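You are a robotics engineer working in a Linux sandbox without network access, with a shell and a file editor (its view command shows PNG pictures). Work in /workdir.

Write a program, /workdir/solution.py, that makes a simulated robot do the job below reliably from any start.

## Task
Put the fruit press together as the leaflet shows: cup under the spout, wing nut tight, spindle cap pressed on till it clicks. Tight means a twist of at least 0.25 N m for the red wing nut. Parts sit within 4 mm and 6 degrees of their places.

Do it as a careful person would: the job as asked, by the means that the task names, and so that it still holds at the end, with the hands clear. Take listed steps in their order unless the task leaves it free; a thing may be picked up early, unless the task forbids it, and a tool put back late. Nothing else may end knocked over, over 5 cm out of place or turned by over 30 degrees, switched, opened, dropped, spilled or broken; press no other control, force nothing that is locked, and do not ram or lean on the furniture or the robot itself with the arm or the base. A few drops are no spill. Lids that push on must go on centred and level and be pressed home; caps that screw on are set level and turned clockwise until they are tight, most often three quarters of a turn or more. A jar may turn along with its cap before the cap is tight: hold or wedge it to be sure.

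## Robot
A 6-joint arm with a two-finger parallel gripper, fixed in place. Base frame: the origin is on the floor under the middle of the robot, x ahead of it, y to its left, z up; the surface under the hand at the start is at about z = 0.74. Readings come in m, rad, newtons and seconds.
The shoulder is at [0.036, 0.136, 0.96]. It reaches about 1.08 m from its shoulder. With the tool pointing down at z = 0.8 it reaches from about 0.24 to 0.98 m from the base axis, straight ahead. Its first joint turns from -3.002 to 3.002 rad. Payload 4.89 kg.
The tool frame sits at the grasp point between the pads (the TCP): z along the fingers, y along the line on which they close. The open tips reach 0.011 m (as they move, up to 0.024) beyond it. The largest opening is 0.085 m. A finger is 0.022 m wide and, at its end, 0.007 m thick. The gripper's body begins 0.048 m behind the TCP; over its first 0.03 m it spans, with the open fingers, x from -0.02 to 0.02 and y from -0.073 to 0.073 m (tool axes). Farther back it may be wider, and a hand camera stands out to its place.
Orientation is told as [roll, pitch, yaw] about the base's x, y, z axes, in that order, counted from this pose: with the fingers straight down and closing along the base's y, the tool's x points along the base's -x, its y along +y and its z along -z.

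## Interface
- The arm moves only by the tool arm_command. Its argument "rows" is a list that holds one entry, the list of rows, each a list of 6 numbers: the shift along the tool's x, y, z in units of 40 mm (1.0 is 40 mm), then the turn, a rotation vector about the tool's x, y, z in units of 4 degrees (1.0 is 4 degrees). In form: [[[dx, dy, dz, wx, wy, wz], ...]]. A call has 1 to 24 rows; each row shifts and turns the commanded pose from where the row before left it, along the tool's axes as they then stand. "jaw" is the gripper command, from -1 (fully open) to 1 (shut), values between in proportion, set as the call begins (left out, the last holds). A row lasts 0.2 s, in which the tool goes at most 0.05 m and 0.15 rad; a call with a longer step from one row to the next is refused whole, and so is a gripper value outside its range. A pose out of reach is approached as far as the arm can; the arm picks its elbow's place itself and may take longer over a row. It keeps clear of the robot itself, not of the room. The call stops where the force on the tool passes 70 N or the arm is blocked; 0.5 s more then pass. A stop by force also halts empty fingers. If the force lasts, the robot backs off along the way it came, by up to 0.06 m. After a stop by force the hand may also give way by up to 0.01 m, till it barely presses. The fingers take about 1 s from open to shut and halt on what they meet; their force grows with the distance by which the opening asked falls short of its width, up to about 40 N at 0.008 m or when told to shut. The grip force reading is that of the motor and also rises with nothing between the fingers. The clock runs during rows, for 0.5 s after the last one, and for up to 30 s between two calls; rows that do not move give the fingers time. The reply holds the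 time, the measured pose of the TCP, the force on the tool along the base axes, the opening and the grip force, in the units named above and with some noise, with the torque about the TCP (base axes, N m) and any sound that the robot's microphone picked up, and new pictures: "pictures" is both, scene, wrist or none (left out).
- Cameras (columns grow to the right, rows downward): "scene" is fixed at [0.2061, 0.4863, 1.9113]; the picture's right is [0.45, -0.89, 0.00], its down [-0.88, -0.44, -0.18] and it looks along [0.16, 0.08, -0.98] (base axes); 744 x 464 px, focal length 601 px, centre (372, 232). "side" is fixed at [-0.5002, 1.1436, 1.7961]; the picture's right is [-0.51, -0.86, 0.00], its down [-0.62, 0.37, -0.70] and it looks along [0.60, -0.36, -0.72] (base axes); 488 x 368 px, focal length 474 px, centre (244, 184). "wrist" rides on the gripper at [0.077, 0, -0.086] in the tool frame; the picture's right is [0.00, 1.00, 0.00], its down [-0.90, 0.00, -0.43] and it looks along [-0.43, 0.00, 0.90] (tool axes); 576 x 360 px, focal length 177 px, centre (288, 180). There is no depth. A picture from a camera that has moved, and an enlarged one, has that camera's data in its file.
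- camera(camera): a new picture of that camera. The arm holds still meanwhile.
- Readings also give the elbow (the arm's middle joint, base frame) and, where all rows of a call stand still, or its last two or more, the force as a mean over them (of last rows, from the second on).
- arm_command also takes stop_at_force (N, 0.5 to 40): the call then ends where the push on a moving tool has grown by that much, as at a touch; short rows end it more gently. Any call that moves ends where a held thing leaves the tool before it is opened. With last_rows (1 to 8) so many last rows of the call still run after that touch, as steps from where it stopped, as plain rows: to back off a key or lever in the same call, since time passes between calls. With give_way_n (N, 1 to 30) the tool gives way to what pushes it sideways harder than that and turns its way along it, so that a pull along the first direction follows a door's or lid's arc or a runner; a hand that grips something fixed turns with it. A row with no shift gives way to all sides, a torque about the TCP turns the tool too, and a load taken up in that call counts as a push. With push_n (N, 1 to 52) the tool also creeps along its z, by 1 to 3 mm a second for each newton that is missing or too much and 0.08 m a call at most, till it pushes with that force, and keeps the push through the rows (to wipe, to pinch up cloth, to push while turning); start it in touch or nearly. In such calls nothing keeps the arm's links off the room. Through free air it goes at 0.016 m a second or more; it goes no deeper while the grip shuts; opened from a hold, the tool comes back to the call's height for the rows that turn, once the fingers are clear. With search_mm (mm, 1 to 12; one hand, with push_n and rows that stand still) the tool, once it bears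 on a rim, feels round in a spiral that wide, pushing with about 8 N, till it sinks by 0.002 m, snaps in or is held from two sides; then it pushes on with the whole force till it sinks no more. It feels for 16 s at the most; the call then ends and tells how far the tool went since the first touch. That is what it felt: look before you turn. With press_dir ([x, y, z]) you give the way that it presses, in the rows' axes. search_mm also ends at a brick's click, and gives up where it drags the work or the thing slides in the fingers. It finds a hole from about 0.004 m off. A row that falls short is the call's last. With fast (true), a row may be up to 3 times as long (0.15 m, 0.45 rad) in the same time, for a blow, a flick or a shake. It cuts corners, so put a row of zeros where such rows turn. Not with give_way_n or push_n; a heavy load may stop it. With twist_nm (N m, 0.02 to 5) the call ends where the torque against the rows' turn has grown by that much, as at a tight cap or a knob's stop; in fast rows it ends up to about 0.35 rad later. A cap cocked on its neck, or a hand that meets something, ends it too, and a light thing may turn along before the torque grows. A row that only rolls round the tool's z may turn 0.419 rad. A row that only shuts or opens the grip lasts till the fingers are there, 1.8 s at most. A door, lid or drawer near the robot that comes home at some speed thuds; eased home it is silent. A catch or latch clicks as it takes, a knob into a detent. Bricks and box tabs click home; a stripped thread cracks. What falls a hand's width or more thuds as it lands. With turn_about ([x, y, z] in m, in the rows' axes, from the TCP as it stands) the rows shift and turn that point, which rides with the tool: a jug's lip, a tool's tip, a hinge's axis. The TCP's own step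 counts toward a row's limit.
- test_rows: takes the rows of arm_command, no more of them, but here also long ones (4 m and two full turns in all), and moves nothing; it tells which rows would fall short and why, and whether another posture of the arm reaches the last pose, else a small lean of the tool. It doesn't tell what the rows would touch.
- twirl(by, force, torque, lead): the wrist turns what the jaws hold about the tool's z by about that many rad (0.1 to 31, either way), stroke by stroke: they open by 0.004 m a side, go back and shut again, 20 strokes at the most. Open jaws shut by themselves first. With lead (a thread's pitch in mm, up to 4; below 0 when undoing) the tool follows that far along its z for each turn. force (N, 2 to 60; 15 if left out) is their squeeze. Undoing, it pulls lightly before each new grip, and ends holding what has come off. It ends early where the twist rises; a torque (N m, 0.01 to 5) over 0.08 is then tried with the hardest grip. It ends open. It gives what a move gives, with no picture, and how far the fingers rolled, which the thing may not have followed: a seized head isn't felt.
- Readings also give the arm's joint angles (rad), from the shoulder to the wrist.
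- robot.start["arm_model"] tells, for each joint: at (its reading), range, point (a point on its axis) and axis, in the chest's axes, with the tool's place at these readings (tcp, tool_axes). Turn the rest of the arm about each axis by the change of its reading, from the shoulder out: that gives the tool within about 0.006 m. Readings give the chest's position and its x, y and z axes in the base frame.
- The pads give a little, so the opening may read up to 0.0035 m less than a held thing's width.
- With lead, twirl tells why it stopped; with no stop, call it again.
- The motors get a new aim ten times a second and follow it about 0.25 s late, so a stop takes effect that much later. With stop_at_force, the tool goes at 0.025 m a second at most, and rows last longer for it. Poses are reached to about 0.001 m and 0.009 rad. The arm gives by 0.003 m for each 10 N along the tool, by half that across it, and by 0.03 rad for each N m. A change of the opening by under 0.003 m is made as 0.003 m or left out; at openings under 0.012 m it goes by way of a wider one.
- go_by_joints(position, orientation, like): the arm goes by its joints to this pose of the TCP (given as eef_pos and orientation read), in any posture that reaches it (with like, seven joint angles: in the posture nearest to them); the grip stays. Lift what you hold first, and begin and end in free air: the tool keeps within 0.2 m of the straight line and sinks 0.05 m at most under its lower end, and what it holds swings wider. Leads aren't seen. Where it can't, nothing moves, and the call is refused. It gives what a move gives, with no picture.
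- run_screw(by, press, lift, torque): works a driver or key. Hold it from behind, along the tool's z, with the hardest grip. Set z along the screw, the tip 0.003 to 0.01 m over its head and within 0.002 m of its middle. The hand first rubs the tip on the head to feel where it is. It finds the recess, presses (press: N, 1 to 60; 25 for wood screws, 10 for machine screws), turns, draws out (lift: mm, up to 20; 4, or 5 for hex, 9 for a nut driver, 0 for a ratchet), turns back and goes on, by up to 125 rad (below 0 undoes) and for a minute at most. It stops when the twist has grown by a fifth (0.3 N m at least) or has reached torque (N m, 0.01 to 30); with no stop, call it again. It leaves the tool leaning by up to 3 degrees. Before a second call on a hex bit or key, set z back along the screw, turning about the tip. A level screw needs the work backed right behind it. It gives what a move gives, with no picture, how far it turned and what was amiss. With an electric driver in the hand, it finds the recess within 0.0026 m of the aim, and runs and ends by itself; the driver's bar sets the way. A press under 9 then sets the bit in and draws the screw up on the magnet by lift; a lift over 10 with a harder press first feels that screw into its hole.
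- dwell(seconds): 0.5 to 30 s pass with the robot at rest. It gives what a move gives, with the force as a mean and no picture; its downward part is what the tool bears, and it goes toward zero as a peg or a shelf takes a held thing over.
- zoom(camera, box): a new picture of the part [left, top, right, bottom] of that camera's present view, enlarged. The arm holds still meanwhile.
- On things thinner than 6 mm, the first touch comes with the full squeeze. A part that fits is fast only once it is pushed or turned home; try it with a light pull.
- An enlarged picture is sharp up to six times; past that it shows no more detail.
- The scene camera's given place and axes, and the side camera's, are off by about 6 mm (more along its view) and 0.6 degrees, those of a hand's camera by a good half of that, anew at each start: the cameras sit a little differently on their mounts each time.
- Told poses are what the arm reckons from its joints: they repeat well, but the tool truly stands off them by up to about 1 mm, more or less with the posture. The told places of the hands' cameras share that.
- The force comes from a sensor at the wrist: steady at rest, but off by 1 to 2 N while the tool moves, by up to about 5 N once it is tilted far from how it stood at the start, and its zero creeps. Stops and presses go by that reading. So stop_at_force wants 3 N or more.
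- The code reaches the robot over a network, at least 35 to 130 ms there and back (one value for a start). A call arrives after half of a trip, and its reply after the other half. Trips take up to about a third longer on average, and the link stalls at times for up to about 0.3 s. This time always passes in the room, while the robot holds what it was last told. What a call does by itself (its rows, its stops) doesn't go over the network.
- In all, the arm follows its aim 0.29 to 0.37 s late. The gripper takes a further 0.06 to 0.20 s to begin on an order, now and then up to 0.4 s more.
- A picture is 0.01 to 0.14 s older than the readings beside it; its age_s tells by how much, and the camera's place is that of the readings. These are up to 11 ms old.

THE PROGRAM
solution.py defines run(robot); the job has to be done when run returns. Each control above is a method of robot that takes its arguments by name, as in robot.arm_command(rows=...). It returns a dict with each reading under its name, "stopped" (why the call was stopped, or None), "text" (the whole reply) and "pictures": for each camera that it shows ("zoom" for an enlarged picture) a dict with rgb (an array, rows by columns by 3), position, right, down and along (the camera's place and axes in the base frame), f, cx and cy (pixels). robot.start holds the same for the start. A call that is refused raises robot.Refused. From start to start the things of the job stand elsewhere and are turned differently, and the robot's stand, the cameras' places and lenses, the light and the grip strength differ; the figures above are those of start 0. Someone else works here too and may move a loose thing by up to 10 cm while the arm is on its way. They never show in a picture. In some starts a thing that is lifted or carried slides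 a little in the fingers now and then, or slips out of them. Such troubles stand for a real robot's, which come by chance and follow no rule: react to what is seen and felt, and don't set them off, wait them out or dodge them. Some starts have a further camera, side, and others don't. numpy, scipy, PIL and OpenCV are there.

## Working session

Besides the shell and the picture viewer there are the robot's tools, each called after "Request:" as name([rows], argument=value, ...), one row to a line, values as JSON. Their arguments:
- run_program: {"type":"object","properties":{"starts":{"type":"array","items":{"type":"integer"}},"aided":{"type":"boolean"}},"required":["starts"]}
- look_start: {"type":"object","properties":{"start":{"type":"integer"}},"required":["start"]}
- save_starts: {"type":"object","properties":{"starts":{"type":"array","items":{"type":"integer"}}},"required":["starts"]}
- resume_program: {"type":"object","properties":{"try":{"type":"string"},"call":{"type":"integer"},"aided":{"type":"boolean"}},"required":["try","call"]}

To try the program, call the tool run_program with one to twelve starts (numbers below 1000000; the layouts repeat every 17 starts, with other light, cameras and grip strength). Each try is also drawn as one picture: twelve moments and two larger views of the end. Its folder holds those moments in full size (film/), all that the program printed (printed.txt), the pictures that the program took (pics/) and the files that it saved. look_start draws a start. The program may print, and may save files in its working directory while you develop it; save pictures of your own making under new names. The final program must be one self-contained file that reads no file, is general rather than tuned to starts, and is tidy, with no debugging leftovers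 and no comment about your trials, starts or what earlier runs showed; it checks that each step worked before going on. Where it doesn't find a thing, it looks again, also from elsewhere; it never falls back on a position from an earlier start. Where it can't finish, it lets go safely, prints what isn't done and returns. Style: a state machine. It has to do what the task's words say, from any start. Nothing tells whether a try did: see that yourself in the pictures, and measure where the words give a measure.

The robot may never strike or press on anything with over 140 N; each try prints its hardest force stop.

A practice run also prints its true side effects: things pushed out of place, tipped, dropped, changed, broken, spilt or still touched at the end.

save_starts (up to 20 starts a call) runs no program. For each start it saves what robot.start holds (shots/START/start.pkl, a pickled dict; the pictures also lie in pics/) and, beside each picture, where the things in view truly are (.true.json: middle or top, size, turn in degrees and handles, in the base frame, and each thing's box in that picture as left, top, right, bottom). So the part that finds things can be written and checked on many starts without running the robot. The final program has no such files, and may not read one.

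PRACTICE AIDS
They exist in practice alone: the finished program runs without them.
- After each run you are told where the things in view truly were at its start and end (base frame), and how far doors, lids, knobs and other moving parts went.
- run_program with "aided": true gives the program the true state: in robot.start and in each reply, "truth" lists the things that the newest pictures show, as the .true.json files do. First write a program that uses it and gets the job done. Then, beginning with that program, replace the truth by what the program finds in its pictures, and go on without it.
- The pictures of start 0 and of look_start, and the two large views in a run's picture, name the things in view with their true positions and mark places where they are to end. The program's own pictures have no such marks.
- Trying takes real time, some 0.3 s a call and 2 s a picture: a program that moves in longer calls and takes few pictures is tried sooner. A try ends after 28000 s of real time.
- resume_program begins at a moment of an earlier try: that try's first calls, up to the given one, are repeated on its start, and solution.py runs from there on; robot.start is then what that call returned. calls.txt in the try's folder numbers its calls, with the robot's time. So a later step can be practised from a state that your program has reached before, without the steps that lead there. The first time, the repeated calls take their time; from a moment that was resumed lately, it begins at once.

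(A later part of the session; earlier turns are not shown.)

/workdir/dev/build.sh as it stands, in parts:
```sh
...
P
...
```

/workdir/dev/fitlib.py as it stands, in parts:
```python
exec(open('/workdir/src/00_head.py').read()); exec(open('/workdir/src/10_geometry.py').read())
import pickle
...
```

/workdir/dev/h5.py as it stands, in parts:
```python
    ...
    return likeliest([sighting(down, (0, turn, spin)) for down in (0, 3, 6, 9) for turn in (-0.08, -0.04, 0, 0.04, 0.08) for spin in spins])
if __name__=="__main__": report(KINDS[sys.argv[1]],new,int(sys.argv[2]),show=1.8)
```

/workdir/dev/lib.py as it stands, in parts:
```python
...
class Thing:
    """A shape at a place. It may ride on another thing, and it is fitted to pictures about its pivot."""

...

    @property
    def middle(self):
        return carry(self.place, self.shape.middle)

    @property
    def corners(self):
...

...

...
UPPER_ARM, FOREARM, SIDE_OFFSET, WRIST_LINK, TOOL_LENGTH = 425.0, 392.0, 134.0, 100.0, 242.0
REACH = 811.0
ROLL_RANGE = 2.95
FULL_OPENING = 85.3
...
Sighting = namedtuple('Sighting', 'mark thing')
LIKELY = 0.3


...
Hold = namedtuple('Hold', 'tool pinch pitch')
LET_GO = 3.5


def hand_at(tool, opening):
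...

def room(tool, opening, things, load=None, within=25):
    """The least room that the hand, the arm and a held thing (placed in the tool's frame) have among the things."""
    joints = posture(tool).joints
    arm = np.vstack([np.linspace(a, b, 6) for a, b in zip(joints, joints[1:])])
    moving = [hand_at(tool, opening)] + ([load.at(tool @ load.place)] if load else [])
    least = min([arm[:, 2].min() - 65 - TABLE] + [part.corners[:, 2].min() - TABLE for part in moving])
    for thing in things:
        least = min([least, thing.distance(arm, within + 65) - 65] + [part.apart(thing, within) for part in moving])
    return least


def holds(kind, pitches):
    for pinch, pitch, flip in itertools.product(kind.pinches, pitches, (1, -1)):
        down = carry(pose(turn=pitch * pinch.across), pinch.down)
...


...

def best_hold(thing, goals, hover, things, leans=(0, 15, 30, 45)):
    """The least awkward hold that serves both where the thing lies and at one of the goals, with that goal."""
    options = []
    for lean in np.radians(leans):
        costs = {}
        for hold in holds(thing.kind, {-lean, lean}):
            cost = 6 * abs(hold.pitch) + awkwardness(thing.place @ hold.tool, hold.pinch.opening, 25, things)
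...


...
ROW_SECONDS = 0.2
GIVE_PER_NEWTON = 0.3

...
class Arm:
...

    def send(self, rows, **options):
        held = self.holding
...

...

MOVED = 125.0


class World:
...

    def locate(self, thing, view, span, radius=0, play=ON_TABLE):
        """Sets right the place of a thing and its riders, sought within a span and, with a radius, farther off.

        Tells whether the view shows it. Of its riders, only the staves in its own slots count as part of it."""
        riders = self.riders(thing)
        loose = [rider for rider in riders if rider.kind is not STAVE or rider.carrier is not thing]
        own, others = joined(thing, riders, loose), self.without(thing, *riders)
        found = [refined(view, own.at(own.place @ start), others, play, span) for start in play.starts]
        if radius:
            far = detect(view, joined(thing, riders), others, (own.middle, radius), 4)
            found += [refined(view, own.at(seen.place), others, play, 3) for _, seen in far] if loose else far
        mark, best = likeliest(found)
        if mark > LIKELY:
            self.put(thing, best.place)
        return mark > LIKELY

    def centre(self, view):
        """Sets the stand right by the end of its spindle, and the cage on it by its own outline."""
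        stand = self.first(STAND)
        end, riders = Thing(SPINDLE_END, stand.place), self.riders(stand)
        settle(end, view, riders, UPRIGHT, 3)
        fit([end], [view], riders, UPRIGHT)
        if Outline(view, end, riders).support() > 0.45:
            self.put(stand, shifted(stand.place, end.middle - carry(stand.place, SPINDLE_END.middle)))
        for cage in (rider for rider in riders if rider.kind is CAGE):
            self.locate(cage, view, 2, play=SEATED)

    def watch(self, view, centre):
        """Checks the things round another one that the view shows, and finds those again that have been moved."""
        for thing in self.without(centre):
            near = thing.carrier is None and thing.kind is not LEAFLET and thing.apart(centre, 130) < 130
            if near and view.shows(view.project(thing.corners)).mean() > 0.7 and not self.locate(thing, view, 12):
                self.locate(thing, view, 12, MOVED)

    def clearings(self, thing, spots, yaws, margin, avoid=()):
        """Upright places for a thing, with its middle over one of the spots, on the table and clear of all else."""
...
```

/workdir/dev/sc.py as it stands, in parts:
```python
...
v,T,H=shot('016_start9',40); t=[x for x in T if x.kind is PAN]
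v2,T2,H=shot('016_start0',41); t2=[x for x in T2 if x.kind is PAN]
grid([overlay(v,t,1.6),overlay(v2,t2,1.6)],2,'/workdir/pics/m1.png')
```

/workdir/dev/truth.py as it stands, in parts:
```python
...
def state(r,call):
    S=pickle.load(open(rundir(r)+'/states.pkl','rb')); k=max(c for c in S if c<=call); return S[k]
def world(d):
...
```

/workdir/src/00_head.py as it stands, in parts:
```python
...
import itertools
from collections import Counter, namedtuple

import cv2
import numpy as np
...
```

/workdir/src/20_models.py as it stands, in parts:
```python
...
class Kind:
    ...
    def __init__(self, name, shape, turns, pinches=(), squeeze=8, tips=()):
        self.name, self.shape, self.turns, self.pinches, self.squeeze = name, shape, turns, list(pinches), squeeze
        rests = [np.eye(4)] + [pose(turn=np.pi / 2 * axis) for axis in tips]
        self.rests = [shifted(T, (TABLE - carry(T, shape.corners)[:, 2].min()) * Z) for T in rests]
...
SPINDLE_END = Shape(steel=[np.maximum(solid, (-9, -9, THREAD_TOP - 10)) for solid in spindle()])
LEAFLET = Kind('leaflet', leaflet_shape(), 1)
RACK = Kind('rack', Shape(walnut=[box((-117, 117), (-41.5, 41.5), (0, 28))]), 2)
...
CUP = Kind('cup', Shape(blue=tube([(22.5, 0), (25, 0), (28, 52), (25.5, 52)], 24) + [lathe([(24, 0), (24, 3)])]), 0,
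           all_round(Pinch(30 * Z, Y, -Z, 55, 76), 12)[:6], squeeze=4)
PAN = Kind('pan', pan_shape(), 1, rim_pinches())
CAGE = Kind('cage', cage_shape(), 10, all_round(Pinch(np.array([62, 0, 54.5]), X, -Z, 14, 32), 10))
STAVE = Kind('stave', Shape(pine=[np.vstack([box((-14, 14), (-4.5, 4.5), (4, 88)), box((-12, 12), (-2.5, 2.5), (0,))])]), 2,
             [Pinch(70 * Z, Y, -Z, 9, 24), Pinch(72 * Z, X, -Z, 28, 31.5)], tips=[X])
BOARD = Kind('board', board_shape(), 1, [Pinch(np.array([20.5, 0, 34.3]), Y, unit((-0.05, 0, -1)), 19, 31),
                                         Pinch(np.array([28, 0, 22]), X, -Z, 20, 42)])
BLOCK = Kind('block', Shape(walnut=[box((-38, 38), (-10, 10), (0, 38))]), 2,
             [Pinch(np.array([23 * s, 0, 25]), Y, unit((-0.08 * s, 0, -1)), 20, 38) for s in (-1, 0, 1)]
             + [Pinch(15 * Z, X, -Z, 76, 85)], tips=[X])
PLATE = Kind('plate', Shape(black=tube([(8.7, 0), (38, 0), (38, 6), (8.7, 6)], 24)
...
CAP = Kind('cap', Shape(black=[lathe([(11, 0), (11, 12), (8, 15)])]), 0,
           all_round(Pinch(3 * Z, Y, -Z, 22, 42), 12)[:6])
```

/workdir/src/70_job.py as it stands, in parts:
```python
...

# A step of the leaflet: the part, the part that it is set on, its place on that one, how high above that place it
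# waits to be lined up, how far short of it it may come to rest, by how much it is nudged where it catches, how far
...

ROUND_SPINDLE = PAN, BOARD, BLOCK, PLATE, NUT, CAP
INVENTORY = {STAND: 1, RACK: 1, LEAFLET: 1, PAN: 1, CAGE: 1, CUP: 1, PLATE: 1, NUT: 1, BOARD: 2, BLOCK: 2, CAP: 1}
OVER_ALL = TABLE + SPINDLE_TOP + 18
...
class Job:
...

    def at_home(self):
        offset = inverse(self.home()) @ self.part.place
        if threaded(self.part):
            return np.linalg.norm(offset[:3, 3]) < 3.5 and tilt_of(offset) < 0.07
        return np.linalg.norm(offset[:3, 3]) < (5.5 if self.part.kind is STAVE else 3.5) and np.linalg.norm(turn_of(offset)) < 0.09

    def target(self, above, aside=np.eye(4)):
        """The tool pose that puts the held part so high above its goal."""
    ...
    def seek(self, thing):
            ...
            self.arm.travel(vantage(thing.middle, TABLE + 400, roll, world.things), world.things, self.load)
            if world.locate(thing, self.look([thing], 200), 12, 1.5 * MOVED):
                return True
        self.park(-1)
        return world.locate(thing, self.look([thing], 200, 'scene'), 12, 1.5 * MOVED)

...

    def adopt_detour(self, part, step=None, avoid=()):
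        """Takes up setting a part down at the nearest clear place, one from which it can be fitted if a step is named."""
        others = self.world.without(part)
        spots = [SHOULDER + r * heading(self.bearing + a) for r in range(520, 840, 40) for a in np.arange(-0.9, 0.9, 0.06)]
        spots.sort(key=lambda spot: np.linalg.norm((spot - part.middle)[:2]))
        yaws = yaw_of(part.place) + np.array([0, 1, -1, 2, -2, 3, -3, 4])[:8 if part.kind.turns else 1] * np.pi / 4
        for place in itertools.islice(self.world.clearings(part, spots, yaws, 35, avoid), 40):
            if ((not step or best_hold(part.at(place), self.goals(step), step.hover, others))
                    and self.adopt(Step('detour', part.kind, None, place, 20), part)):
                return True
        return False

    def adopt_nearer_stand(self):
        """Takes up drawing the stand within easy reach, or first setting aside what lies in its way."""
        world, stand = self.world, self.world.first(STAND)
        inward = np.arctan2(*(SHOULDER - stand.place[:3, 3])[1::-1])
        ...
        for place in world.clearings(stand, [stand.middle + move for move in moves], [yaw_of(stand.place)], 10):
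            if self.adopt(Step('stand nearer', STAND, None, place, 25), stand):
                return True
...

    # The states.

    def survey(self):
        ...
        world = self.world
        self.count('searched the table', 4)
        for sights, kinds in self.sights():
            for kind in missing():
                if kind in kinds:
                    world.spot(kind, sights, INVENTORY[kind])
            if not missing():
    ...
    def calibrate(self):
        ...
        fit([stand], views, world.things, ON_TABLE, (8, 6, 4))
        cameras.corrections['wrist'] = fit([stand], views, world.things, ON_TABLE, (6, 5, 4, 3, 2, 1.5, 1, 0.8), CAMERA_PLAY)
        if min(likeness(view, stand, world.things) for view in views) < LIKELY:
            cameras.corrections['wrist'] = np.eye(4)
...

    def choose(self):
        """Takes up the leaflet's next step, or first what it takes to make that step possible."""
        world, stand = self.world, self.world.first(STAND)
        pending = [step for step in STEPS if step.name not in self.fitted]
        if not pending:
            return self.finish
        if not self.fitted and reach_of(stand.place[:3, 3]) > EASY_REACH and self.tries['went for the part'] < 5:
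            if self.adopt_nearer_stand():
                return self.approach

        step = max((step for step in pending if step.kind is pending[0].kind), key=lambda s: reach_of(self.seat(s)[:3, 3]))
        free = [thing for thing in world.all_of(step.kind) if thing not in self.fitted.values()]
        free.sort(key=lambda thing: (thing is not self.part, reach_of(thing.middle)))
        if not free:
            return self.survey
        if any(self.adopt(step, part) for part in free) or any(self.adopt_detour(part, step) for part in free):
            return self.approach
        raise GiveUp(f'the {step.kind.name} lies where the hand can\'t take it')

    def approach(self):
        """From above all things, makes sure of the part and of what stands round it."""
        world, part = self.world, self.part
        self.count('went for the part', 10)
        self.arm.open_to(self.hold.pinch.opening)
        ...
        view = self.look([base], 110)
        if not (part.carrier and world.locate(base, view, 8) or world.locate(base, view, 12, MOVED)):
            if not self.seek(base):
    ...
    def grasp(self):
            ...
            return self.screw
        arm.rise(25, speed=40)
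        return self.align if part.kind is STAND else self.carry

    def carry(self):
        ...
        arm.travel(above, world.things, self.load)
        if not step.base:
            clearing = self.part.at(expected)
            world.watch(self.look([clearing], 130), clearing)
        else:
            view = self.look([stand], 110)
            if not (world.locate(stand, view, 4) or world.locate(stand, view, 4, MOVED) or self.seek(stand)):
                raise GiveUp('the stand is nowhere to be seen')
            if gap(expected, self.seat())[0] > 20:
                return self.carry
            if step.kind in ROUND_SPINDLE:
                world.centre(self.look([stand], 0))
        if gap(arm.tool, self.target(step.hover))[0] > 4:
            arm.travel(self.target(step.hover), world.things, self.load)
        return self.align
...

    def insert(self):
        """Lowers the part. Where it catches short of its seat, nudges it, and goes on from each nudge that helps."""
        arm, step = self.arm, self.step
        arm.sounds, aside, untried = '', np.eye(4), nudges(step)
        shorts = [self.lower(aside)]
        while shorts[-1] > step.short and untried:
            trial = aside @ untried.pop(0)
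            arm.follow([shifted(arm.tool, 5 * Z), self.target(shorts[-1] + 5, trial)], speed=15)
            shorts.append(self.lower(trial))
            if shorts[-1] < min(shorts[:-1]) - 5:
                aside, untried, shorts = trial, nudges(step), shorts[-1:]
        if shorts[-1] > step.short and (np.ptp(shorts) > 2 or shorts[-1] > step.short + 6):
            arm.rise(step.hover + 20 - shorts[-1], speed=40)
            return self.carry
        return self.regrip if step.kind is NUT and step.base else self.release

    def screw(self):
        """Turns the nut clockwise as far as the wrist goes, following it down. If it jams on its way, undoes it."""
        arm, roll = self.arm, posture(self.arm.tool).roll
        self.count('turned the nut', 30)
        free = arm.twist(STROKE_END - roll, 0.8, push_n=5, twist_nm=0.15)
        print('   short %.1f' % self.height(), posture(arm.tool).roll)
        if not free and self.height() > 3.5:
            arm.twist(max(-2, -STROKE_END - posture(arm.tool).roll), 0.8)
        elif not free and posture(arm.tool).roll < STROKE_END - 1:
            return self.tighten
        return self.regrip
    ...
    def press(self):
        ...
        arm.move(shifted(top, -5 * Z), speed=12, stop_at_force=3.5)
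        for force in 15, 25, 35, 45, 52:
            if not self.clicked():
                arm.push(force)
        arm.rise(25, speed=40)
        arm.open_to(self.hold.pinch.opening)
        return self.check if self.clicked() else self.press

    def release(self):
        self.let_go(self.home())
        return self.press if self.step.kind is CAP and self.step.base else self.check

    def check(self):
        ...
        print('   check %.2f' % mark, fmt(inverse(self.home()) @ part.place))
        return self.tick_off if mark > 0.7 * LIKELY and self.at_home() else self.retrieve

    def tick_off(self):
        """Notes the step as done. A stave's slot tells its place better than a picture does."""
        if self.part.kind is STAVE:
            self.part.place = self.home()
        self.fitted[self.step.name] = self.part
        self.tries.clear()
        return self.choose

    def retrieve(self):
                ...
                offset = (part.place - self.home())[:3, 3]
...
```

```bash
cd /workdir/dev && cat > _e.py <<'E'
from ed import *
# models
sub(M,"Pinch(np.array([62, 0, 54.5]), X, -Z, 14, 32)","Pinch(np.array([62, 0, 47]), X, -Z, 14, 32)")
sub(M,"""BOARD = Kind('board', board_shape(), 1, [Pinch(np.array([20.5, 0, 34.3]), Y, unit((-0.05, 0, -1)), 19, 31),
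                                         Pinch(np.array([28, 0, 22]), X, -Z, 20, 42)])""",
"""BOARD = Kind('board', board_shape(), 1, [Pinch(np.array([28, 0, 17]), X, -Z, 20, 42),
                                         Pinch(np.array([26, 0, 17]), Y, -Z, 70, 85)])
BOARD_TOOTH = Pinch(np.array([20.5, 0, 34.3]), Y, unit((-0.05, 0, -1)), 19, 31)""")
sub(M,"np.array([23 * s, 0, 25])","np.array([23 * s, 0, 18])")
sub(M,"all_round(Pinch(3 * Z, Y, -Z, 22, 42), 12)[:6])","all_round(Pinch(2 * Z, Y, -Z, 22, 42), 12)[:6])")
# planning
method(P,'room','''
def room(tool, opening, things, load=None, within=25):
    """The least room that the hand, the arm and a held thing (placed in the tool's frame) have among the things."""
    joints = posture(tool).joints
    arm = np.vstack([np.linspace(a, b + 15 * unit(b - a), 12) for a, b in zip(joints, joints[1:])])
    moving = [hand_at(tool, opening)] + ([load.at(tool @ load.place)] if load else [])
    least = min([arm[:, 2].min() - ARM_RADIUS - TABLE] + [part.corners[:, 2].min() - TABLE for part in moving])
    for thing in things:
        least = min([least, thing.distance(arm, within + ARM_RADIUS) - ARM_RADIUS]
                    + [part.apart(thing, within) for part in moving])
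    return least
''',indent='')
sub(R,"REACH = 811.0\n","ARM_RADIUS = 48.0\nREACH = 811.0\n")
sub(P,"def holds(kind, pitches):\n    for pinch, pitch, flip in itertools.product(kind.pinches, pitches, (1, -1)):","def holds(pinches, pitches):\n    for pinch, pitch, flip in itertools.product(pinches, pitches, (1, -1)):")
sub(P,"def best_hold(thing, goals, hover, things, leans=(0, 15, 30, 45)):","def best_hold(thing, pinches, goals, hover, things, leans=(0, 15, 30, 45)):")
sub(P,"holds(thing.kind, {-lean, lean})","holds(pinches, {-lean, lean})")
# arm
method(A,'push','''
    def push_till_click(self, forces):
        """Presses downward with one force after the other till something clicks, and eases off again."""
        for force in forces:
            self.send([STILL] * 6, push_n=force)
            if self.clicked:
                break
        self.send([[0, 0, -(GIVE_PER_NEWTON * force + 5) / 200, 0, 0, 0]] * 5 + [STILL])
        self.tool = self.measured
''')
sub(A,"GIVE_PER_NEWTON = 0.3","GIVE_PER_NEWTON = 0.55")
sub(A,"""    def send(self, rows, **options):""","""    @property
    def clicked(self):
        return any(word in self.sounds for word in ('snap', 'click'))

    def send(self, rows, **options):""")
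# world
method(W,'locate','''
    def locate(self, thing, view, span, radius=0, play=ON_TABLE, slack=0):
        """Sets right the place of a thing and its riders, sought within a span and, with a radius, farther off.

        Tells whether the view shows it. A change within the slack is put down to the view's own error. Of the
        thing's riders, only the staves in its own slots count as part of it."""
        riders = self.riders(thing)
        loose = [rider for rider in riders if rider.kind is not STAVE or rider.carrier is not thing]
        own, others = joined(thing, riders, loose), self.without(thing, *riders)
        found = [refined(view, own.at(own.place @ start), others, play, span) for start in play.starts]
        if radius:
            far = detect(view, joined(thing, riders), others, (own.middle, radius), 4)
            found += [refined(view, own.at(seen.place), others, play, 3) for _, seen in far] if loose else far
        mark, best = likeliest(found)
        if mark > LIKELY and np.linalg.norm(best.corners - own.corners, axis=1).max() > slack:
            self.put(thing, best.place)
        return mark > LIKELY
''')
method(W,'centre','''
    def centre(self, view):
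        """Sets the stand right by the end of its spindle, if that is about where it should be, and the cage on it."""
        stand = self.first(STAND)
        end, riders = Thing(SPINDLE_END, stand.place), self.riders(stand)
        settle(end, view, riders, UPRIGHT, 3)
        fit([end], [view], riders, UPRIGHT)
        if Outline(view, end, riders).support() < 0.5:
            return False
        self.put(stand, shifted(stand.place, end.middle - carry(stand.place, SPINDLE_END.middle)))
        for cage in (rider for rider in riders if rider.kind is CAGE):
            self.locate(cage, view, 2, play=SEATED)
        return True
''')
sub(W,"not self.locate(thing, view, 12):\n                self.locate(thing, view, 12, MOVED)","not self.locate(thing, view, 12, slack=SLACK):\n                self.locate(thing, view, 12, MOVED)")
sub(W,"MOVED = 125.0\n","MOVED = 125.0\nSLACK = 6.0\n")
E
python3 _e.py && grep -n "def \|^class " ../src/70_job.py | head -5; cat > c4.py <<'E'
from truth import *
for r in ['018_start%d'%s for s in range(40,48)]+['017_start%d'%s for s in (0,1,6,9)]:
    S=pickle.load(open(rundir(r)+'/views.pkl','rb')); cs=[c for c in sorted(S) if 'calibrate' in S[c]['name']][:4]
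    Vs=[shot(r,c) for c in cs]; T=Vs[0][1]; st=[t for t in T if t.kind is STAND][0]; views=[v for v,_,_ in Vs]
    for v in views: v.place=camera_pose(v.pic)
    tr=[P for k,P in truth_things(views[0].d['truth']) if k is STAND][0]
    fit([st],views,T,ON_TABLE,(8,6,4)); c=np.eye(4); out=r
    for k in range(3):
        c=c@fit([st],views,T,ON_TABLE,(6,5,4,3,2,1.5,1,.8),CAMERA_PLAY)
        out+=' | %s %s st%s %.2f'%(c[:3,3].round(1),np.degrees(turn_of(c)).round(1),(st.place-tr)[:2,3].round(1),np.mean([likeness(v,st,T) for v in views]))
    print(out)
E
./build.sh; python3 c4.py
```

```text
30:class GiveUp(Exception):
34:def reach_of(point):
38:def threaded(part):
43:def play_of(part):
47:def nudges(step):
018_start40 | [ 3.1  0.5 -4.4] [ 0.2  0.1 -0.1] st[ 0.6 -0.8] 0.64 | [ 3.   0.5 -4.4] [ 0.2  0.1 -0.2] st[ 0.6 -0.8] 0.64 | [ 2.9  0.5 -4.4] [ 0.2  0.1 -0.3] st[ 0.5 -0.8] 0.64
018_start41 | [-2.6 -1.4 -2.1] [ 0.4 -0.3 -0. ] st[1.4 1.6] 0.58 | [-2.8 -1.4 -2.2] [ 0.5 -0.3  0. ] st[1.3 1.7] 0.59 | [-2.7 -1.4 -2.2] [ 0.5 -0.3  0.1] st[1.4 1.7] 0.59
018_start42 | [-0.1 -0.  -3.7] [ 0.3 -0.5 -0.2] st[ 4. -2.] 0.26 | [-3.7 -2.4 -8.3] [ 0.2 -0.4 -0.1] st[0.7 0.5] 0.59 | [-3.9 -2.8 -8.6] [ 0.1 -0.4 -0.2] st[0.7 0.6] 0.59
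018_start43 | [-0.2 -3.  -3.6] [-0.3  0.1 -0.1] st[1.4 0.6] 0.60 | [-0.2 -3.2 -3.8] [-0.3  0.1 -0.1] st[1.5 0.5] 0.60 | [-0.2 -3.3 -3.8] [-0.3  0.1 -0.1] st[1.5 0.5] 0.60
018_start44 | [ 1.9 -2.6 -3.1] [0.2 0.1 0. ] st[ 0.1 -0.7] 0.61 | [ 2.1 -2.7 -3.4] [ 0.2  0.  -0. ] st[-0.  -0.8] 0.62 | [ 2.1 -2.7 -3.4] [ 0.2  0.1 -0. ] st[ 0.  -0.9] 0.62
018_start45 | [-0.  -4.2 -2.6] [0.2 0.3 0.1] st[-1.3  1.4] 0.56 | [-0.  -4.5 -3. ] [ 0.2  0.3 -0. ] st[-1.2  1.5] 0.56 | [-0.2 -4.5 -3.1] [ 0.2  0.4 -0.1] st[-1.2  1.6] 0.56
018_start46 | [ 2.  -1.8 -0.1] [-0.1 -0.1 -0.1] st[-1.6 -0.4] 0.62 | [ 2.  -1.9 -0.1] [-0.1 -0.1 -0.1] st[-1.6 -0.4] 0.62 | [ 2.  -1.9 -0.1] [-0.1 -0.1 -0.1] st[-1.6 -0.4] 0.62
018_start47 | [0.3 3.4 2.5] [-0.2  0.1  0.2] st[-1.9  0.6] 0.56 | [0.5 3.3 2.3] [-0.2  0.1  0.3] st[-2.   0.7] 0.57 | [0.6 3.3 2.3] [-0.2  0.   0.4] st[-2.   0.7] 0.57
017_start0 | [-3.8 -1.1  2.3] [-0.4 -0.1 -0. ] st[ 31.3 -45.4] 0.40 | [-3.5 -0.5  2.6] [-0.3 -0.2  0.1] st[ 31.3 -45.7] 0.40 | [-3.2 -0.3  2.6] [-0.2 -0.3  0.2] st[ 31.4 -45.7] 0.40
017_start1 | [-1.2  2.9 -3.8] [-0.4 -0.1  0.1] st[1.4 0. ] 0.53 | [-1.4  3.2 -4. ] [-0.3 -0.1  0.2] st[1.3 0. ] 0.53 | [-1.2  3.1 -4. ] [-0.3 -0.1  0.2] st[1.3 0.1] 0.53
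017_start6 | [-3.6 -3.5  7.9] [0.2 0.  0.1] st[ 0.1 -1.2] 0.56 | [-3.7 -3.7  7.9] [0.1 0.  0.1] st[ 0.1 -1.1] 0.56 | [-3.7 -3.7  7.9] [0.1 0.  0.1] st[ 0.1 -1.2] 0.56
017_start9 | [ 2.3 -0.8 -1.7] [-0.1  0.2  0.1] st[-0.6  0.3] 0.64 | [ 2.3 -1.  -1.7] [-0.1  0.2  0.1] st[-0.7  0.3] 0.64 | [ 2.4 -0.9 -1.7] [-0.1  0.2  0.2] st[-0.7  0.3] 0.64
```

```bash
cd /workdir/dev && cat > _e.py <<'E'
from ed import *
# ---- models
sub(M,"""much the fingers are asked to shut on it, and the axes about which it may tip over.\"\"\"""","""much the fingers are asked to shut on it, and the turns by which it may tip over.\"\"\"""")
sub(M,"[pose(turn=np.pi / 2 * axis) for axis in tips]","[pose(turn=tip) for tip in tips]")
sub(M,"[:6], squeeze=4)","[:6], squeeze=4, tips=[1.513 * X])")
sub(M,"Pinch(72 * Z, X, -Z, 28, 31.5)], tips=[X])","Pinch(66 * Z, X, -Z, 28, 44)], tips=[np.pi / 2 * X])")
sub(M,"Pinch(15 * Z, X, -Z, 76, 85)], tips=[X])","Pinch(8 * Z, X, -Z, 76, 85)], tips=[np.pi / 2 * X])")
sub(M,"Pinch(np.array([26, 0, 17]), Y, -Z, 70, 85)])","Pinch(np.array([26, 0, 17]), Y, -Z, 70, 85)], tips=[-2.08 * Y])")
sub(M,"LEAFLET = Kind(","BUILT_UP = Shape(bulk=[lathe([(82, 80), (82, 102), (69, 172), (46, 215)]), box((70, 152), (-28, 28), (14, 100))])\nLEAFLET = Kind(")
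# ---- planning
method(P,'holds','''
def holds(thing, pinches, lean):
    """The holds that lean so far on the thing. On one that has tipped over, the pads are raised clear of the table."""
    for pinch, pitch, flip in itertools.product(pinches, {-lean, lean}, (1, -1)):
        down = carry(pose(turn=pitch * pinch.across), pinch.down)
        corner = max(10 * np.cos(pitch) + 8.5 * abs(np.sin(pitch)), 7.5 * np.cos(pitch) + 11 * abs(np.sin(pitch)))
        pad_middle = pinch.tip - corner * pinch.down
        tool = frame(pad_middle - (fingertip(pinch.width) - 10) * down, flip * pinch.across, down)
        if tilt_of(thing.place) > 0.5:
            sunk = TABLE + 1.5 - hand_at(thing.place @ tool, pinch.width).corners[:, 2].min()
            tool = shifted(tool, np.clip(sunk, 0, 11) * thing.place[2, :3])
        yield Hold(tool, pinch, pitch)
''',indent='')
sub(P,"holds(pinches, {-lean, lean})","holds(thing, pinches, lean)")
sub(P,"leans=(0, 15, 30, 45)):","leans=LEANS):")
sub(P,"for lean in np.radians(leans):","for lean in leans:")
sub(P,"LET_GO = 3.5\n","LET_GO = 3.5\nLEANS = np.radians([0, 15, 30, 45, 60])\n")
sub(P,"def best_hold(",'''def takeable(thing, things, leans=LEANS[:4]):
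    return any(awkwardness(thing.place @ hold.tool, hold.pinch.opening, 25, things, 4) < np.inf
               for lean in leans for hold in holds(thing, thing.kind.pinches, lean))


def best_hold(''')
# ---- world
method(W,'spot','''
    def spot(self, kind, rests, sights, count):
        """Adds the likeliest things of a kind that the views, each with its area, show, till there are so many."""
        def coincide(a, b):
            return np.linalg.norm(a.middle - b.middle) < 15

        slots = RACK_SLOTS if kind is RACK else []
        models = [joined(Thing(kind.shape, rest, kind), [Thing(STAVE.shape, rest @ slot) for slot in slots]) for rest in rests]
        found = [seen for model in models for view, area in sights for seen in detect(view, model, self.things, area)]
        found.sort(key=lambda seen: sum(m.kind is kind and coincide(m, seen.thing) for m in self.mirages) - seen.mark)
        for mark, thing in found:
            free = all(thing.apart(other, 1) > -3 and not coincide(thing, other) for other in self.things)
            if free and mark > LIKELY and len(self.all_of(kind)) < count:
                thing = Thing(kind.shape, thing.place, kind)
                self.things += [thing] + [Thing(STAVE.shape, thing.place @ slot, STAVE, thing) for slot in slots]
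                self.footprints += list(thing.corners[:, :2])
''')
method(W,'locate','''
    def locate(self, thing, view, span, radius=0, play=ON_TABLE):
        """Sets right the place of a thing and its riders, sought within a span and, with a radius, farther off.

        Gives its likeness, or 0 if the view doesn't show it. Of its riders, only its own staves count as part of it."""
        riders = self.riders(thing)
        loose = [rider for rider in riders if rider.kind is not STAVE or rider.carrier is not thing]
        own, others = joined(thing, riders, loose), self.without(thing, *riders)
        found = [refined(view, own.at(own.place @ start), others, play, span) for start in play.starts]
        if radius:
            far = detect(view, joined(thing, riders), others, (own.middle, radius), 4)
            found += [refined(view, own.at(seen.place), others, play, 3) for _, seen in far] if loose else far
        mark, best = likeliest(found)
        if mark < LIKELY:
            return 0
        self.put(thing, best.place)
        return mark

    def confirm(self, thing, view, radius=MOVED):
        """Finds a thing in a wide view, at its place or moved. The stand's place is known better than such a view tells."""
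        known = thing.at(thing.place)
        found = self.locate(thing, view, 12) > SURE or self.locate(thing, view, 12, radius)
        if thing.kind is STAND and np.linalg.norm(thing.corners - known.corners, axis=1).max() < SLACK:
            self.put(thing, known.place)
        return bool(found)
''')
method(W,'watch','''
    def watch(self, view, centre):
        """Checks the things round another one that the view shows, and finds those again that have been moved."""
        for thing in self.without(centre):
            near = thing.carrier is None and thing.kind is not LEAFLET and thing.apart(centre, 130) < 130
            if near and view.shows(view.project(thing.corners)).mean() > 0.7:
                self.confirm(thing, view)
''')
sub(V,"LIKELY = 0.3\n","LIKELY, SURE = 0.3, 0.5\n")
E
python3 _e.py
python3 - <<'E'
import re
s=open('/workdir/src/70_job.py').read()
a=s.index('# A step of the leaflet'); b=s.index('ROUND_SPINDLE =')
s=s[:a]+'''class Step(NamedTuple):
    """A step of the leaflet or, without a name, a move that prepares one."""
    name: str
    kind: Kind
    base: Kind                  # the part that this one is set on; None for the table
    place: np.ndarray           # its place on that one
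    hover: float                # how high above that place it waits to be lined up
    short: float = 15           # how far short of it it may come to rest
    nudge: tuple = (0.9, 0)     # by how much it is shifted and turned where it catches
    aim: np.ndarray = 0 * X     # how far beside its place it is aimed
    slant: np.ndarray = 0 * X   # the slant of its way down
    force: float = 5            # the force at which its way down ends
    pinch: Pinch = None         # a pinch that alone fits its place, but is too slight for a long way
    halt: np.ndarray = None     # where, from its place, it is then set down first to be taken by that pinch


STEPS = [Step('cup', CUP, STAND, flat(124, 0, 16), 93, 4, (1.5, 0), aim=1.2 * X),
         Step('pan', PAN, STAND, flat(0, 0, 80), 142, 5, (0.9, 0.018)),
         Step('cage', CAGE, PAN, flat(0, 0, 4), 34, 5, (1.2, 0)),
         *[Step(f'stave {i + 1}', STAVE, CAGE, flat(0, 0, 0, i * np.pi / 5) @ flat(STAVE_CIRCLE, 0, 0, np.pi / 2), 76, 7, (2, 0))
           for i in range(10)],
         *[Step(f'board {i + 1}', BOARD, PAN, flat(0, 0, 4, i * np.pi), 96, -1.5, (0.9, 0.02), (0.9, 0, 4), -0.035 * X,
                pinch=BOARD_TOOTH, halt=flat(24, 0, 88)) for i in range(2)],
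         *[Step(f'block {i + 1}', BLOCK, PAN, flat(0, y, 40), 100, 3.5, (1.2, 0.025)) for i, y in enumerate((20, -20))],
         Step('plate', PLATE, STAND, flat(0, 0, 158), 63, 6),
         Step('wing nut', NUT, STAND, flat(0, 0, 180), 41, 16),
         Step('cap', CAP, NUT, flat(0, 0, 22), 19, 4.5, force=8)]

'''+s[b:]
s=s.replace("PLATE: 1, NUT: 1, BOARD: 2, BLOCK: 2, CAP: 1}","PLATE: 1, NUT: 1, BOARD: 2, BLOCK: 2, CAP: 1,\n             STAVE: 10}")
open('/workdir/src/70_job.py','w').write(s)
h=open('/workdir/src/00_head.py').read().replace("from collections import Counter, namedtuple\n","from collections import Counter, namedtuple\nfrom typing import NamedTuple\n"); open('/workdir/src/00_head.py','w').write(h)
E
cat > _e.py <<'E'
from ed import *
method(J,'nudges','''
def nudges(step):
    """Small shifts and turns of a part that catches, the smallest first."""
    shift, turn = step.nudge
    ways = [(shift, 0, 0), (0, shift, 0), (0, -shift, 0), (-shift, 0, 0)] + ([(0, 0, turn), (0, 0, -turn)] if turn else [])
    return [flat(size * x, size * y, 0, size * yaw) for size in (1, 2) for x, y, yaw in ways]


def next_leg(step, part):
    """The step or, if it has a halt that the part hasn't come to yet, the move to there."""
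    return step if step.halt is None or part.carrier else Step('', step.kind, step.base, step.place @ step.halt, 20, 6)
''',indent='')
method(J,'at_home','''
    def at_home(self):
        offset = inverse(self.home()) @ self.part.place
        if threaded(self.part):
            return np.linalg.norm(offset[:3, 3]) < 3.5 and tilt_of(offset) < 0.07
        return np.linalg.norm(offset[:3, 3]) < 5.5 and np.linalg.norm(turn_of(offset)) < 0.09
''')
method(J,'clicked','')
sub(J,"if world.locate(thing, self.look([thing], 200), 12, 1.5 * MOVED):","if world.confirm(thing, self.look([thing], 200), 1.5 * MOVED):")
sub(J,"return world.locate(thing, self.look([thing], 200, 'scene'), 12, 1.5 * MOVED)","return world.confirm(thing, self.look([thing], 200, 'scene'), 1.5 * MOVED)")
method(J,'adopt','''
    def plan(self, step, part, others):
        """The hold and the goal with which the part gets from where it is to the step's place, if there are any."""
        pinches = [step.pinch] if step.pinch else part.kind.pinches
        if threaded(part):
            turn = flat(0, 0, 0, yaw_of(inverse(self.seat(step)) @ part.place))
            return best_hold(part, pinches, [self.seat(step) @ turn], 25, others, [0])
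        return best_hold(part, pinches, self.goals(step), step.hover, others)

    def adopt(self, step, part):
        """Takes up a step with that part, if some hold suits both ends of the part's way."""
        plan = self.plan(step, part, self.world.without(part))
        if plan:
            self.step, self.part, (self.hold, goal) = step, part, plan
            self.goal = inverse(self.seat()) @ goal
        return bool(plan)
''')
method(J,'adopt_detour','''
    def adopt_detour(self, part, step=None, avoid=()):
        """Takes up setting a part down at the nearest handy place, one from which it can be fitted if a step is named."""
        others = self.world.without(part)
        avoid = [*avoid, Thing(BUILT_UP, self.world.first(STAND).place)]
        spots = [SHOULDER + r * heading(self.bearing + a) for r in range(520, 840, 40) for a in np.arange(-0.9, 0.9, 0.06)]
        spots.sort(key=lambda spot: np.linalg.norm((spot - part.middle)[:2]))
        yaws = yaw_of(part.place) + np.array([0, 1, -1, 2, -2, 3, -3, 4]) * np.pi / 4
        for place in itertools.islice(self.world.clearings(part, spots, yaws[:8 if part.kind.turns else 1], 35, avoid), 40):
            there = part.at(place)
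            if (takeable(there, others + avoid, [0]) and (not step or self.plan(next_leg(step, there), there, others))
                    and self.adopt(Step('', part.kind, None, place, 20), part)):
                return True
        return False
''')
sub(J,"Step('stand nearer', STAND, None, place, 25)","Step('', STAND, None, place, 25)")
sub(J,"""    # The states.
""",'''    def adopt_forethought(self):
        """Takes up moving a part that the hand could no longer take with the press built up beside it."""
        world, stand = self.world, self.world.first(STAND)
        lasting = [thing for thing in world.things if not thing.kind.pinches] + [stand, Thing(BUILT_UP, stand.place)]
        late = [part for kind in ROUND_SPINDLE[1:] + (CAGE,) for part in world.all_of(kind)]
        return any(self.adopt_detour(part) for part in late if not takeable(part, lasting))

    def adopt_clearance(self, step, part):
        """Takes up setting aside a loose part that keeps the hand from another one."""
        world = self.world
        loose = [thing for thing in world.without(part) if thing.kind.pinches and thing.kind is not STAND and not thing.carrier]
        near = sorted((thing for thing in loose if thing.apart(part, 90) < 90), key=lambda thing: thing.apart(part, 90))
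        return any(takeable(part, world.without(part, thing)) and self.adopt_detour(thing, avoid=[part.at(part.place)]) for thing in near)

    # The states.
''')
sub(J,"""        self.count('searched the table', 4)""","""        self.count('searched the table', 3)""")
sub(J,"world.spot(kind, sights, INVENTORY[kind])","world.spot(kind, kind.rests if self.calibrated else kind.rests[:1], sights, INVENTORY[kind])")
sub(J,"""            for kind in missing():
                if kind in kinds:
""","""            for kind in kinds:
                if kind in missing() and (kind is not STAVE or world.all_of(RACK)):
""")
sub(J,"""        cameras.corrections['wrist'] = fit([stand], views, world.things, ON_TABLE, (6, 5, 4, 3, 2, 1.5, 1, 0.8), CAMERA_PLAY)
""","""        for _ in range(3):
            move = fit([stand], views, world.things, ON_TABLE, (6, 5, 4, 3, 2, 1.5, 1, 0.8), CAMERA_PLAY)
            cameras.corrections['wrist'] = cameras.corrections['wrist'] @ move
""")
method(J,'choose','''
    def choose(self):
        """Takes up the leaflet's next step, or first what it takes to make that step possible."""
        world, stand = self.world, self.world.first(STAND)
        pending = [step for step in STEPS if step.name not in self.fitted]
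        if not pending:
            return self.finish
        if not self.fitted and self.tries['went for the part'] < 8:
            far = reach_of(stand.place[:3, 3]) > EASY_REACH
            if far and self.adopt_nearer_stand() or self.adopt_forethought():
                return self.approach

        step = max((step for step in pending if step.kind is pending[0].kind), key=lambda s: reach_of(self.seat(s)[:3, 3]))
        free = [thing for thing in world.all_of(step.kind) if thing not in self.fitted.values()]
        free.sort(key=lambda thing: (thing is not self.part, reach_of(thing.middle)))
        if not free:
            return self.survey
        if (any(self.adopt(next_leg(step, part), part) for part in free) or any(self.adopt_detour(part, step) for part in free)
                or any(self.adopt_clearance(step, part) for part in free)):
            return self.approach
        raise GiveUp(f'the {step.kind.name} lies where the hand can\\'t take it')
''')
sub(J,"self.count('went for the part', 10)","self.count('went for the part', 14)")
sub(J,"""        if not (part.carrier and world.locate(base, view, 8) or world.locate(base, view, 12, MOVED)):""","""        if not world.confirm(base, view):""")
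sub(J,"""        arm.rise(25, speed=40)
        return self.align if part.kind is STAND else self.carry
""","""        if part.kind is STAND or part.carrier and np.linalg.norm((arm.tool - self.target(0))[:2, 3]) < 40:
            arm.rise(max(self.step.hover - self.height(), 10), speed=40)
            return self.align
        arm.rise(25, speed=40)
        return self.carry
""")
sub(J,"""        else:
            view = self.look([stand], 110)
            if not (world.locate(stand, view, 4) or world.locate(stand, view, 4, MOVED) or self.seek(stand)):
                raise GiveUp('the stand is nowhere to be seen')
            if gap(expected, self.seat())[0] > 20:
                return self.carry
            if step.kind in ROUND_SPINDLE:
                world.centre(self.look([stand], 0))
""","""        elif not (step.kind in ROUND_SPINDLE and world.centre(self.look([stand], 0))):
            if not (world.confirm(stand, self.look([stand], 110)) or self.seek(stand)):
                raise GiveUp('the stand is nowhere to be seen')
            if gap(expected, self.seat())[0] > 1:
                return self.carry
""")
method(J,'insert','''
    def insert(self):
        """Lowers the part. Where it catches short of its seat, it gives way to what it rubs on, or else is nudged."""
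        arm, step = self.arm, self.step
        self.count('lowered the part', 12)
        arm.sounds, untouched, untried = '', arm.force, nudges(step)
        aside = trial = np.eye(4)
        shorts = [self.lower(trial)]
        for _ in range(24):
            if shorts[-1] <= step.short or not untried:
                break
            rub = (arm.force - untouched) @ (self.seat() @ self.goal)[:3, :3] * (1, 1, 0)
            if np.linalg.norm(rub) > 2 and np.linalg.norm(trial[:3, 3] + 0.25 * rub) < 4:
                aside = trial = shifted(trial, 0.25 * rub)
            else:
                trial = aside @ untried.pop(0)
            arm.follow([shifted(arm.tool, 5 * Z), self.target(shorts[-1] + 5, trial)], speed=15)
            shorts.append(self.lower(trial))
            if shorts[-1] < min(shorts[:-1]) - 4:
                aside, untried, shorts = trial, nudges(step), shorts[-1:]
        bottomed = np.ptp(shorts) < 2 and shorts[-1] < step.short + 6 and self.tries['lowered the part'] > 2
        if shorts[-1] > step.short and not bottomed:
            arm.rise(step.hover + 20 - shorts[-1], speed=40)
            return self.carry
        return self.regrip if step.kind is NUT and step.name else self.release
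''')
sub(J,"""        for force in 15, 25, 35, 45, 52:
            if not self.clicked():
                arm.push(force)
        arm.rise(25, speed=40)
        arm.open_to(self.hold.pinch.opening)
        return self.check if self.clicked() else self.press
""","""        arm.push_till_click((15, 25, 35, 45, 52))
        arm.rise(20, speed=40)
        arm.open_to(self.hold.pinch.opening)
        return self.check if arm.clicked else self.press
""")
sub(J,"return self.press if self.step.kind is CAP and self.step.base else self.check","return self.press if self.step.kind is CAP and self.step.name and not self.arm.clicked else self.check")
sub(J,"""        if not step.base:
            return self.choose if world.locate(part""","""        if not step.name:
            return self.choose if world.locate(part""")
method(J,'tick_off','''
    def tick_off(self):
        """Notes the step as done. Where a part's seat leaves it little play, that tells its place better than a picture."""
        if self.part.kind not in (CAGE, NUT):
            self.part.place = self.home()
        self.fitted[self.step.name] = self.part
        self.tries.clear()
        return self.choose
''')
sub(J,"if not (self.step.base and part.carrier) or part.kind is NUT","if not (self.step.name and part.carrier) or part.kind is NUT")
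E
python3 _e.py; ./build.sh; cat > sim.py <<'E'
# offline plan simulator: python3 sim.py [seeds]
from truth import *
import time
RUNS={0:'016_start0',1:'016_start1',2:'016_start2',3:'016_start3',4:'013_start4',5:'016_start5',6:'018_start40',7:'018_start41',8:'016_start8',9:'018_start43',10:'018_start44',11:'018_start45',12:'018_start46',13:'018_start47',14:'016_start14',15:'016_start15',16:'016_start16'}
def first_job(n):
    S=pickle.load(open(rundir(RUNS[n])+'/states.pkl','rb'))
    cs=[c for c in sorted(S) if S[c]['state']=='choose'] or [c for c in sorted(S) if S[c]['state']=='calibrate']
    j=job_at(RUNS[n],cs[0]); j.fitted={}; j.part=j.step=None; return j
def displace(j,part,rng):
    table=cv2.convexHull(np.float32(j.world.footprints)); R=j.world.riders(part)
    for _ in range(200):
        T=turned(shifted(part.place,rng.uniform(50,100)*heading(rng.uniform(0,6.3))),rng.uniform(-.5,.5)*Z,part.middle); t=part.at(T)
        if all(t.apart(o,16)>12 for o in j.world.without(part,*R)) and cv2.pointPolygonTest(table,t.middle[:2],True)>-10: j.world.put(part,T); return True
def simulate(n,seed=None):
    j=first_job(n); w=j.world; out=[]; rng=np.random.default_rng(seed); worst=0
    victim=None if seed is None else rng.choice([t for t in w.things if t.carrier is None and t.kind is not LEAFLET])
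    for it in range(60):
        t0=time.process_time()
        try: s=j.choose()
        except GiveUp as e: out.append('GIVEUP '+str(e)); break
        worst=max(worst,time.process_time()-t0)
        if s==j.finish: out.append('ok'); break
        if s==j.survey: out.append('SURVEY'); break
        j.tries['went for the part']+=1
        if victim is not None and (j.part.bottom is victim or victim.kind is STAND):
            displace(j,victim,rng); out.append('*%s@%.0f*'%(victim.kind.name,reach_of(victim.middle))); victim=None; continue
        st,p=j.step,j.part; lean=np.degrees(j.hold.pitch)
        fr=room(p.place@j.hold.tool,j.hold.pinch.opening,w.without(p)); gr=room(j.seat()@j.goal@j.hold.tool,j.hold.pinch.width+LET_GO,w.without(p))
        if seed is None or not st.name and not st.base or abs(lean)>1:
            if st.kind is not STAVE or abs(lean)>1 or j.hold.pinch.width>10: out.append('%s%s%s(%.0f/%.0f%s)'%('' if st.name else '~' if not st.base else '^',st.kind.name[:5],' L%.0f'%lean if abs(lean)>1 else '',fr,gr,' w70' if j.hold.pinch.width==70 else ''))
        w.put(p,j.home()); p.carrier=st.base and w.first(st.base)
        if st.name: j.tick_off()
    print(n,seed,' '.join(out),'cpu%.0f'%worst,flush=True)
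if __name__=='__main__':
    for n in (eval(sys.argv[1]) if len(sys.argv)>1 else range(17)):
        for seed in (eval(sys.argv[2]) if len(sys.argv)>2 else [None]): simulate(n,seed if seed is None else 100*n+seed)
E
(python3 sim.py 'range(0,17,2)' > /tmp/s0.txt 2>&1 & python3 sim.py 'range(1,17,2)' > /tmp/s1.txt 2>&1; wait); cat /tmp/s0.txt /tmp/s1.txt
```

```text
0 None cup(14/14) pan L-15(2/11) cage L30(25/9) ^board(22/18 w70) board(25/1) ^board(19/17) board(25/1) block(19/2) block(19/2) plate(11/9) wing (7/4) cap(4/4) ok cpu2
Traceback (most recent call last):
  File "/workdir/dev/sim.py", line 36, in <module>
    for seed in (eval(sys.argv[2]) if len(sys.argv)>2 else [None]): simulate(n,seed if seed is None else 100*n+seed)
                                                                    ~~~~~~~~^^^^^^^^^^^^^^^^^^^^^^^^^^^^^^^^^^^^^^^^
  File "/workdir/dev/sim.py", line 15, in simulate
    j=first_job(n); w=j.world; out=[]; rng=np.random.default_rng(seed); worst=0
  File "/workdir/dev/sim.py", line 6, in first_job
    S=pickle.load(open(rundir(RUNS[n])+'/states.pkl','rb'))
                  ~~~~^^^^^^^^^^^^^^^^^^^^^^^^^^^^^^^^^^^^
FileNotFoundError: [Errno 2] No such file or directory: '/workdir/runs/016_start2/states.pkl'
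1 None cup(25/14) pan(2/10) cage L-30(25/9) ^board(19/17) board(25/1) ^board(19/17) board(25/1) block(19/2) block(11/2) plate(11/9) wing (7/4) cap(4/4) ok cpu2
3 None ~stand(25/25) cup(25/14) pan(2/10) cage L-30(25/9) stave L-15(25/4) ^board(17/17) board(25/1) ^board(20/18 w70) board(25/1) block(19/2) block(19/2) plate(11/9) wing (7/4) cap L-15(4/4) ok cpu1
Traceback (most recent call last):
  File "/workdir/dev/sim.py", line 36, in <module>
    for seed in (eval(sys.argv[2]) if len(sys.argv)>2 else [None]): simulate(n,seed if seed is None else 100*n+seed)
                                                                    ~~~~~~~~^^^^^^^^^^^^^^^^^^^^^^^^^^^^^^^^^^^^^^^^
  File "/workdir/dev/sim.py", line 15, in simulate
    j=first_job(n); w=j.world; out=[]; rng=np.random.default_rng(seed); worst=0
  File "/workdir/dev/sim.py", line 6, in first_job
    S=pickle.load(open(rundir(RUNS[n])+'/states.pkl','rb'))
                  ~~~~^^^^^^^^^^^^^^^^^^^^^^^^^^^^^^^^^^^^
FileNotFoundError: [Errno 2] No such file or directory: '/workdir/runs/016_start5/states.pkl'
```

```bash
cd /workdir/dev && ls ../runs/016_start2 ../runs/016_start2/pics | head -20; cat > mk25.py <<'E'
from truth import *
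out={}
for n in (2,5):
    w=World()
    for s in (n,n+17,n+34):
        if not os.path.exists(f'/workdir/shots/{s}'): continue
        st=pickle.load(open(f'/workdir/shots/{s}/start.pkl','rb')); p=st['pictures']['scene']; v=View(p,np.eye(4),grey_of(p)); sc=camera_pose(p)
        aim=sc[:3,3]+sc[:3,2]*(TABLE-sc[2,3])/sc[2,2]; b=np.arctan2(aim[1],aim[0])
        for k,c in INVENTORY.items():
            if len(w.all_of(k))<c and k is not STAVE: w.spot(k,k.rests[:1],[(v,(1070*heading(b),330) if k is LEAFLET else (760*heading(b),650))],c)
        print(n,s,[(t.kind.name,t.place[:2,3].round()) for t in w.things if t.kind is not STAVE])
        if all(len(w.all_of(k))==c for k,c in INVENTORY.items()): break
    T=w.things; out[n]=dict(state='choose',things=[(t.kind.name,t.place,None if t.carrier is None else T.index(t.carrier),True) for t in T],fitted={},part=None,step=None,hold=None,goal=None,load=None,bearing=b,footprints=w.footprints)
    os.makedirs(f'/workdir/runs/000_layout{n}',exist_ok=True); pickle.dump({0:out[n]},open(f'/workdir/runs/000_layout{n}/states.pkl','wb'))
    print([(k.name,P[:2,3]) for k,P in layout(n) if k is not STAVE])
E
python3 mk25.py; sed -i "s/2:'016_start2'/2:'000_layout2'/; s/5:'016_start5'/5:'000_layout5'/" sim.py; (python3 sim.py 'range(2,17,2)' > /tmp/s0.txt 2>&1 & python3 sim.py 'range(5,17,2)' > /tmp/s1.txt 2>&1; wait); cat /tmp/s0.txt /tmp/s1.txt
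```

```text
../runs/016_start2:
pics
printed.txt
solution.py

../runs/016_start2/pics:
000_scene.json
000_scene.png
000_side.json
000_side.png
000_wrist.json
000_wrist.png
002_scene.json
002_scene.png
003_zoom.json
003_zoom.png
005_zoom.json
005_zoom.png
006_zoom.json
006_zoom.png
2 2 [('stand', array([390., 641.])), ('rack', array([692., 470.])), ('leaflet', array([590., 824.])), ('pan', array([318., 824.])), ('cage', array([ 43., 803.])), ('cup', array([342., 505.])), ('plate', array([509., 359.])), ('wing nut', array([519., 746.])), ('board', array([681., 263.])), ('board', array([577., 386.])), ('block', array([722., 153.])), ('block', array([578., 272.])), ('cap', array([252., 621.]))]
[('stand', array([392.3, 646.7])), ('cup', array([344., 511.])), ('pan', array([320.11, 827.83])), ('cage', array([ 46., 807.])), ('board', array([580.87, 391.63])), ('block', array([582., 277.])), ('rack', array([694.9, 476.8]))]
5 5 [('stand', array([414., 680.])), ('rack', array([760., 546.])), ('leaflet', array([724., 830.])), ('pan', array([353., 959.])), ('cage', array([180., 820.])), ('cup', array([622., 337.])), ('plate', array([645., 704.])), ('wing nut', array([482., 464.])), ('board', array([624., 544.])), ('board', array([871., 327.])), ('block', array([877., 605.])), ('block', array([705., 383.])), ('cap', array([102., 339.]))]
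[('stand', array([416.51, 681.18])), ('cup', array([623., 340.])), ('pan', array([355.97, 960.13])), ('cage', array([170., 840.])), ('board', array([870.71, 330.05])), ('block', array([877., 607.])), ('rack', array([760.1, 548. ]))]
2 None cup(25/14) pan(2/10) cage L30(25/9) ^board(19/17) board(25/1) ^board(19/17) board(25/1) block(19/2) block(19/2) plate(11/9) wing (7/4) cap(4/4) ok cpu1
4 None cup(25/14) pan(2/10) cage L-30(24/9) ^board(19/17) board(25/1) ^board(19/17) board(25/1) block(19/2) block(19/2) plate(11/9) wing (7/4) cap(4/4) ok cpu1
6 None cup(25/14) pan(2/10) cage L30(25/9) ^board(19/17) board(25/1) ^board(22/18 w70) board(25/1) block(19/2) block(19/2) plate(11/9) wing (7/4) cap(4/4) ok cpu2
8 None ~wing (7/4) ~stand(25/25) cup(25/14) pan L-15(-9/11) cage L30(12/9) ^board(19/17) board(25/1) ^board(22/18 w70) board(25/1) block(19/2) block(19/2) plate(11/9) wing (7/4) cap(4/4) ok cpu2
10 None cup(25/14) pan(2/10) cage L30(25/9) ^board(22/18 w70) board(25/1) ^board(22/18 w70) board(25/1) block(19/2) block(19/2) plate(11/9) wing (7/4) GIVEUP the cap lies where the hand can't take it cpu1
12 None cup(25/14) pan(2/10) cage L30(25/9) ^board(22/18 w70) board(25/1) ^board L15(22/17 w70) board(25/1) block(19/2) block(19/2) plate(11/9) wing (7/4) cap(4/4) ok cpu2
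14 None ~wing (7/4) ~stand(25/25) cup(22/14) pan(2/10) cage L30(25/9) ^board(16/17) board(25/1) ~board L-45(11/17) ^board(22/18 w70) board(25/1) block(9/2) block(19/2) plate(11/9) wing (7/4) cap(4/4) ok cpu2
16 None cup(25/14) pan(2/10) cage L30(25/9) stave L-15(25/4) ^board(22/18 w70) board(25/1) ^board(19/17) board(25/1) block(19/2) block(19/2) plate(11/9) wing (7/4) cap(4/4) ok cpu1
5 None cup(25/14) pan L15(2/11) cage L-30(25/9) stave L-15(18/4) stave L-15(18/4) stave L-15(18/4) stave L-30(25/4) ^board(19/17) board(25/1) ^board(22/18 w70) board(25/1) block(19/2) ~block L30(11/9) block(19/2) plate(11/9) wing (7/4) cap L30(4/4) ok cpu1
7 None cup(25/14) pan(2/10) cage L-30(25/9) ^board(19/17) board(25/1) ^board L15(22/17 w70) board(25/1) block(19/2) block(19/2) plate(11/9) wing (7/4) cap(4/4) ok cpu2
9 None cup(15/14) pan(2/10) cage L-30(25/9) ^board(22/18 w70) board(25/1) ^board(19/17) board(25/1) block(19/2) block(19/2) plate(11/9) wing (7/4) cap(4/4) ok cpu1
11 None cup(25/14) pan(2/10) cage L30(25/9) ^board(22/18 w70) board(25/1) ^board(19/17) board(25/1) block(19/2) block(19/2) plate(11/9) wing (7/4) cap(4/4) ok cpu2
13 None cup(18/14) pan(2/10) cage L-30(25/9) ^board(22/18 w70) board(25/1) ^board L-30(22/17 w70) board(25/1) block(19/2) block(19/2) plate(11/9) wing (7/4) cap(4/4) ok cpu1
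15 None cup(25/14) pan(2/10) cage L30(25/9) ^board(19/17) board(25/1) ^board(22/18 w70) board(25/1) block(19/2) block(19/2) plate(11/9) wing (7/4) cap(4/4) ok cpu1
```

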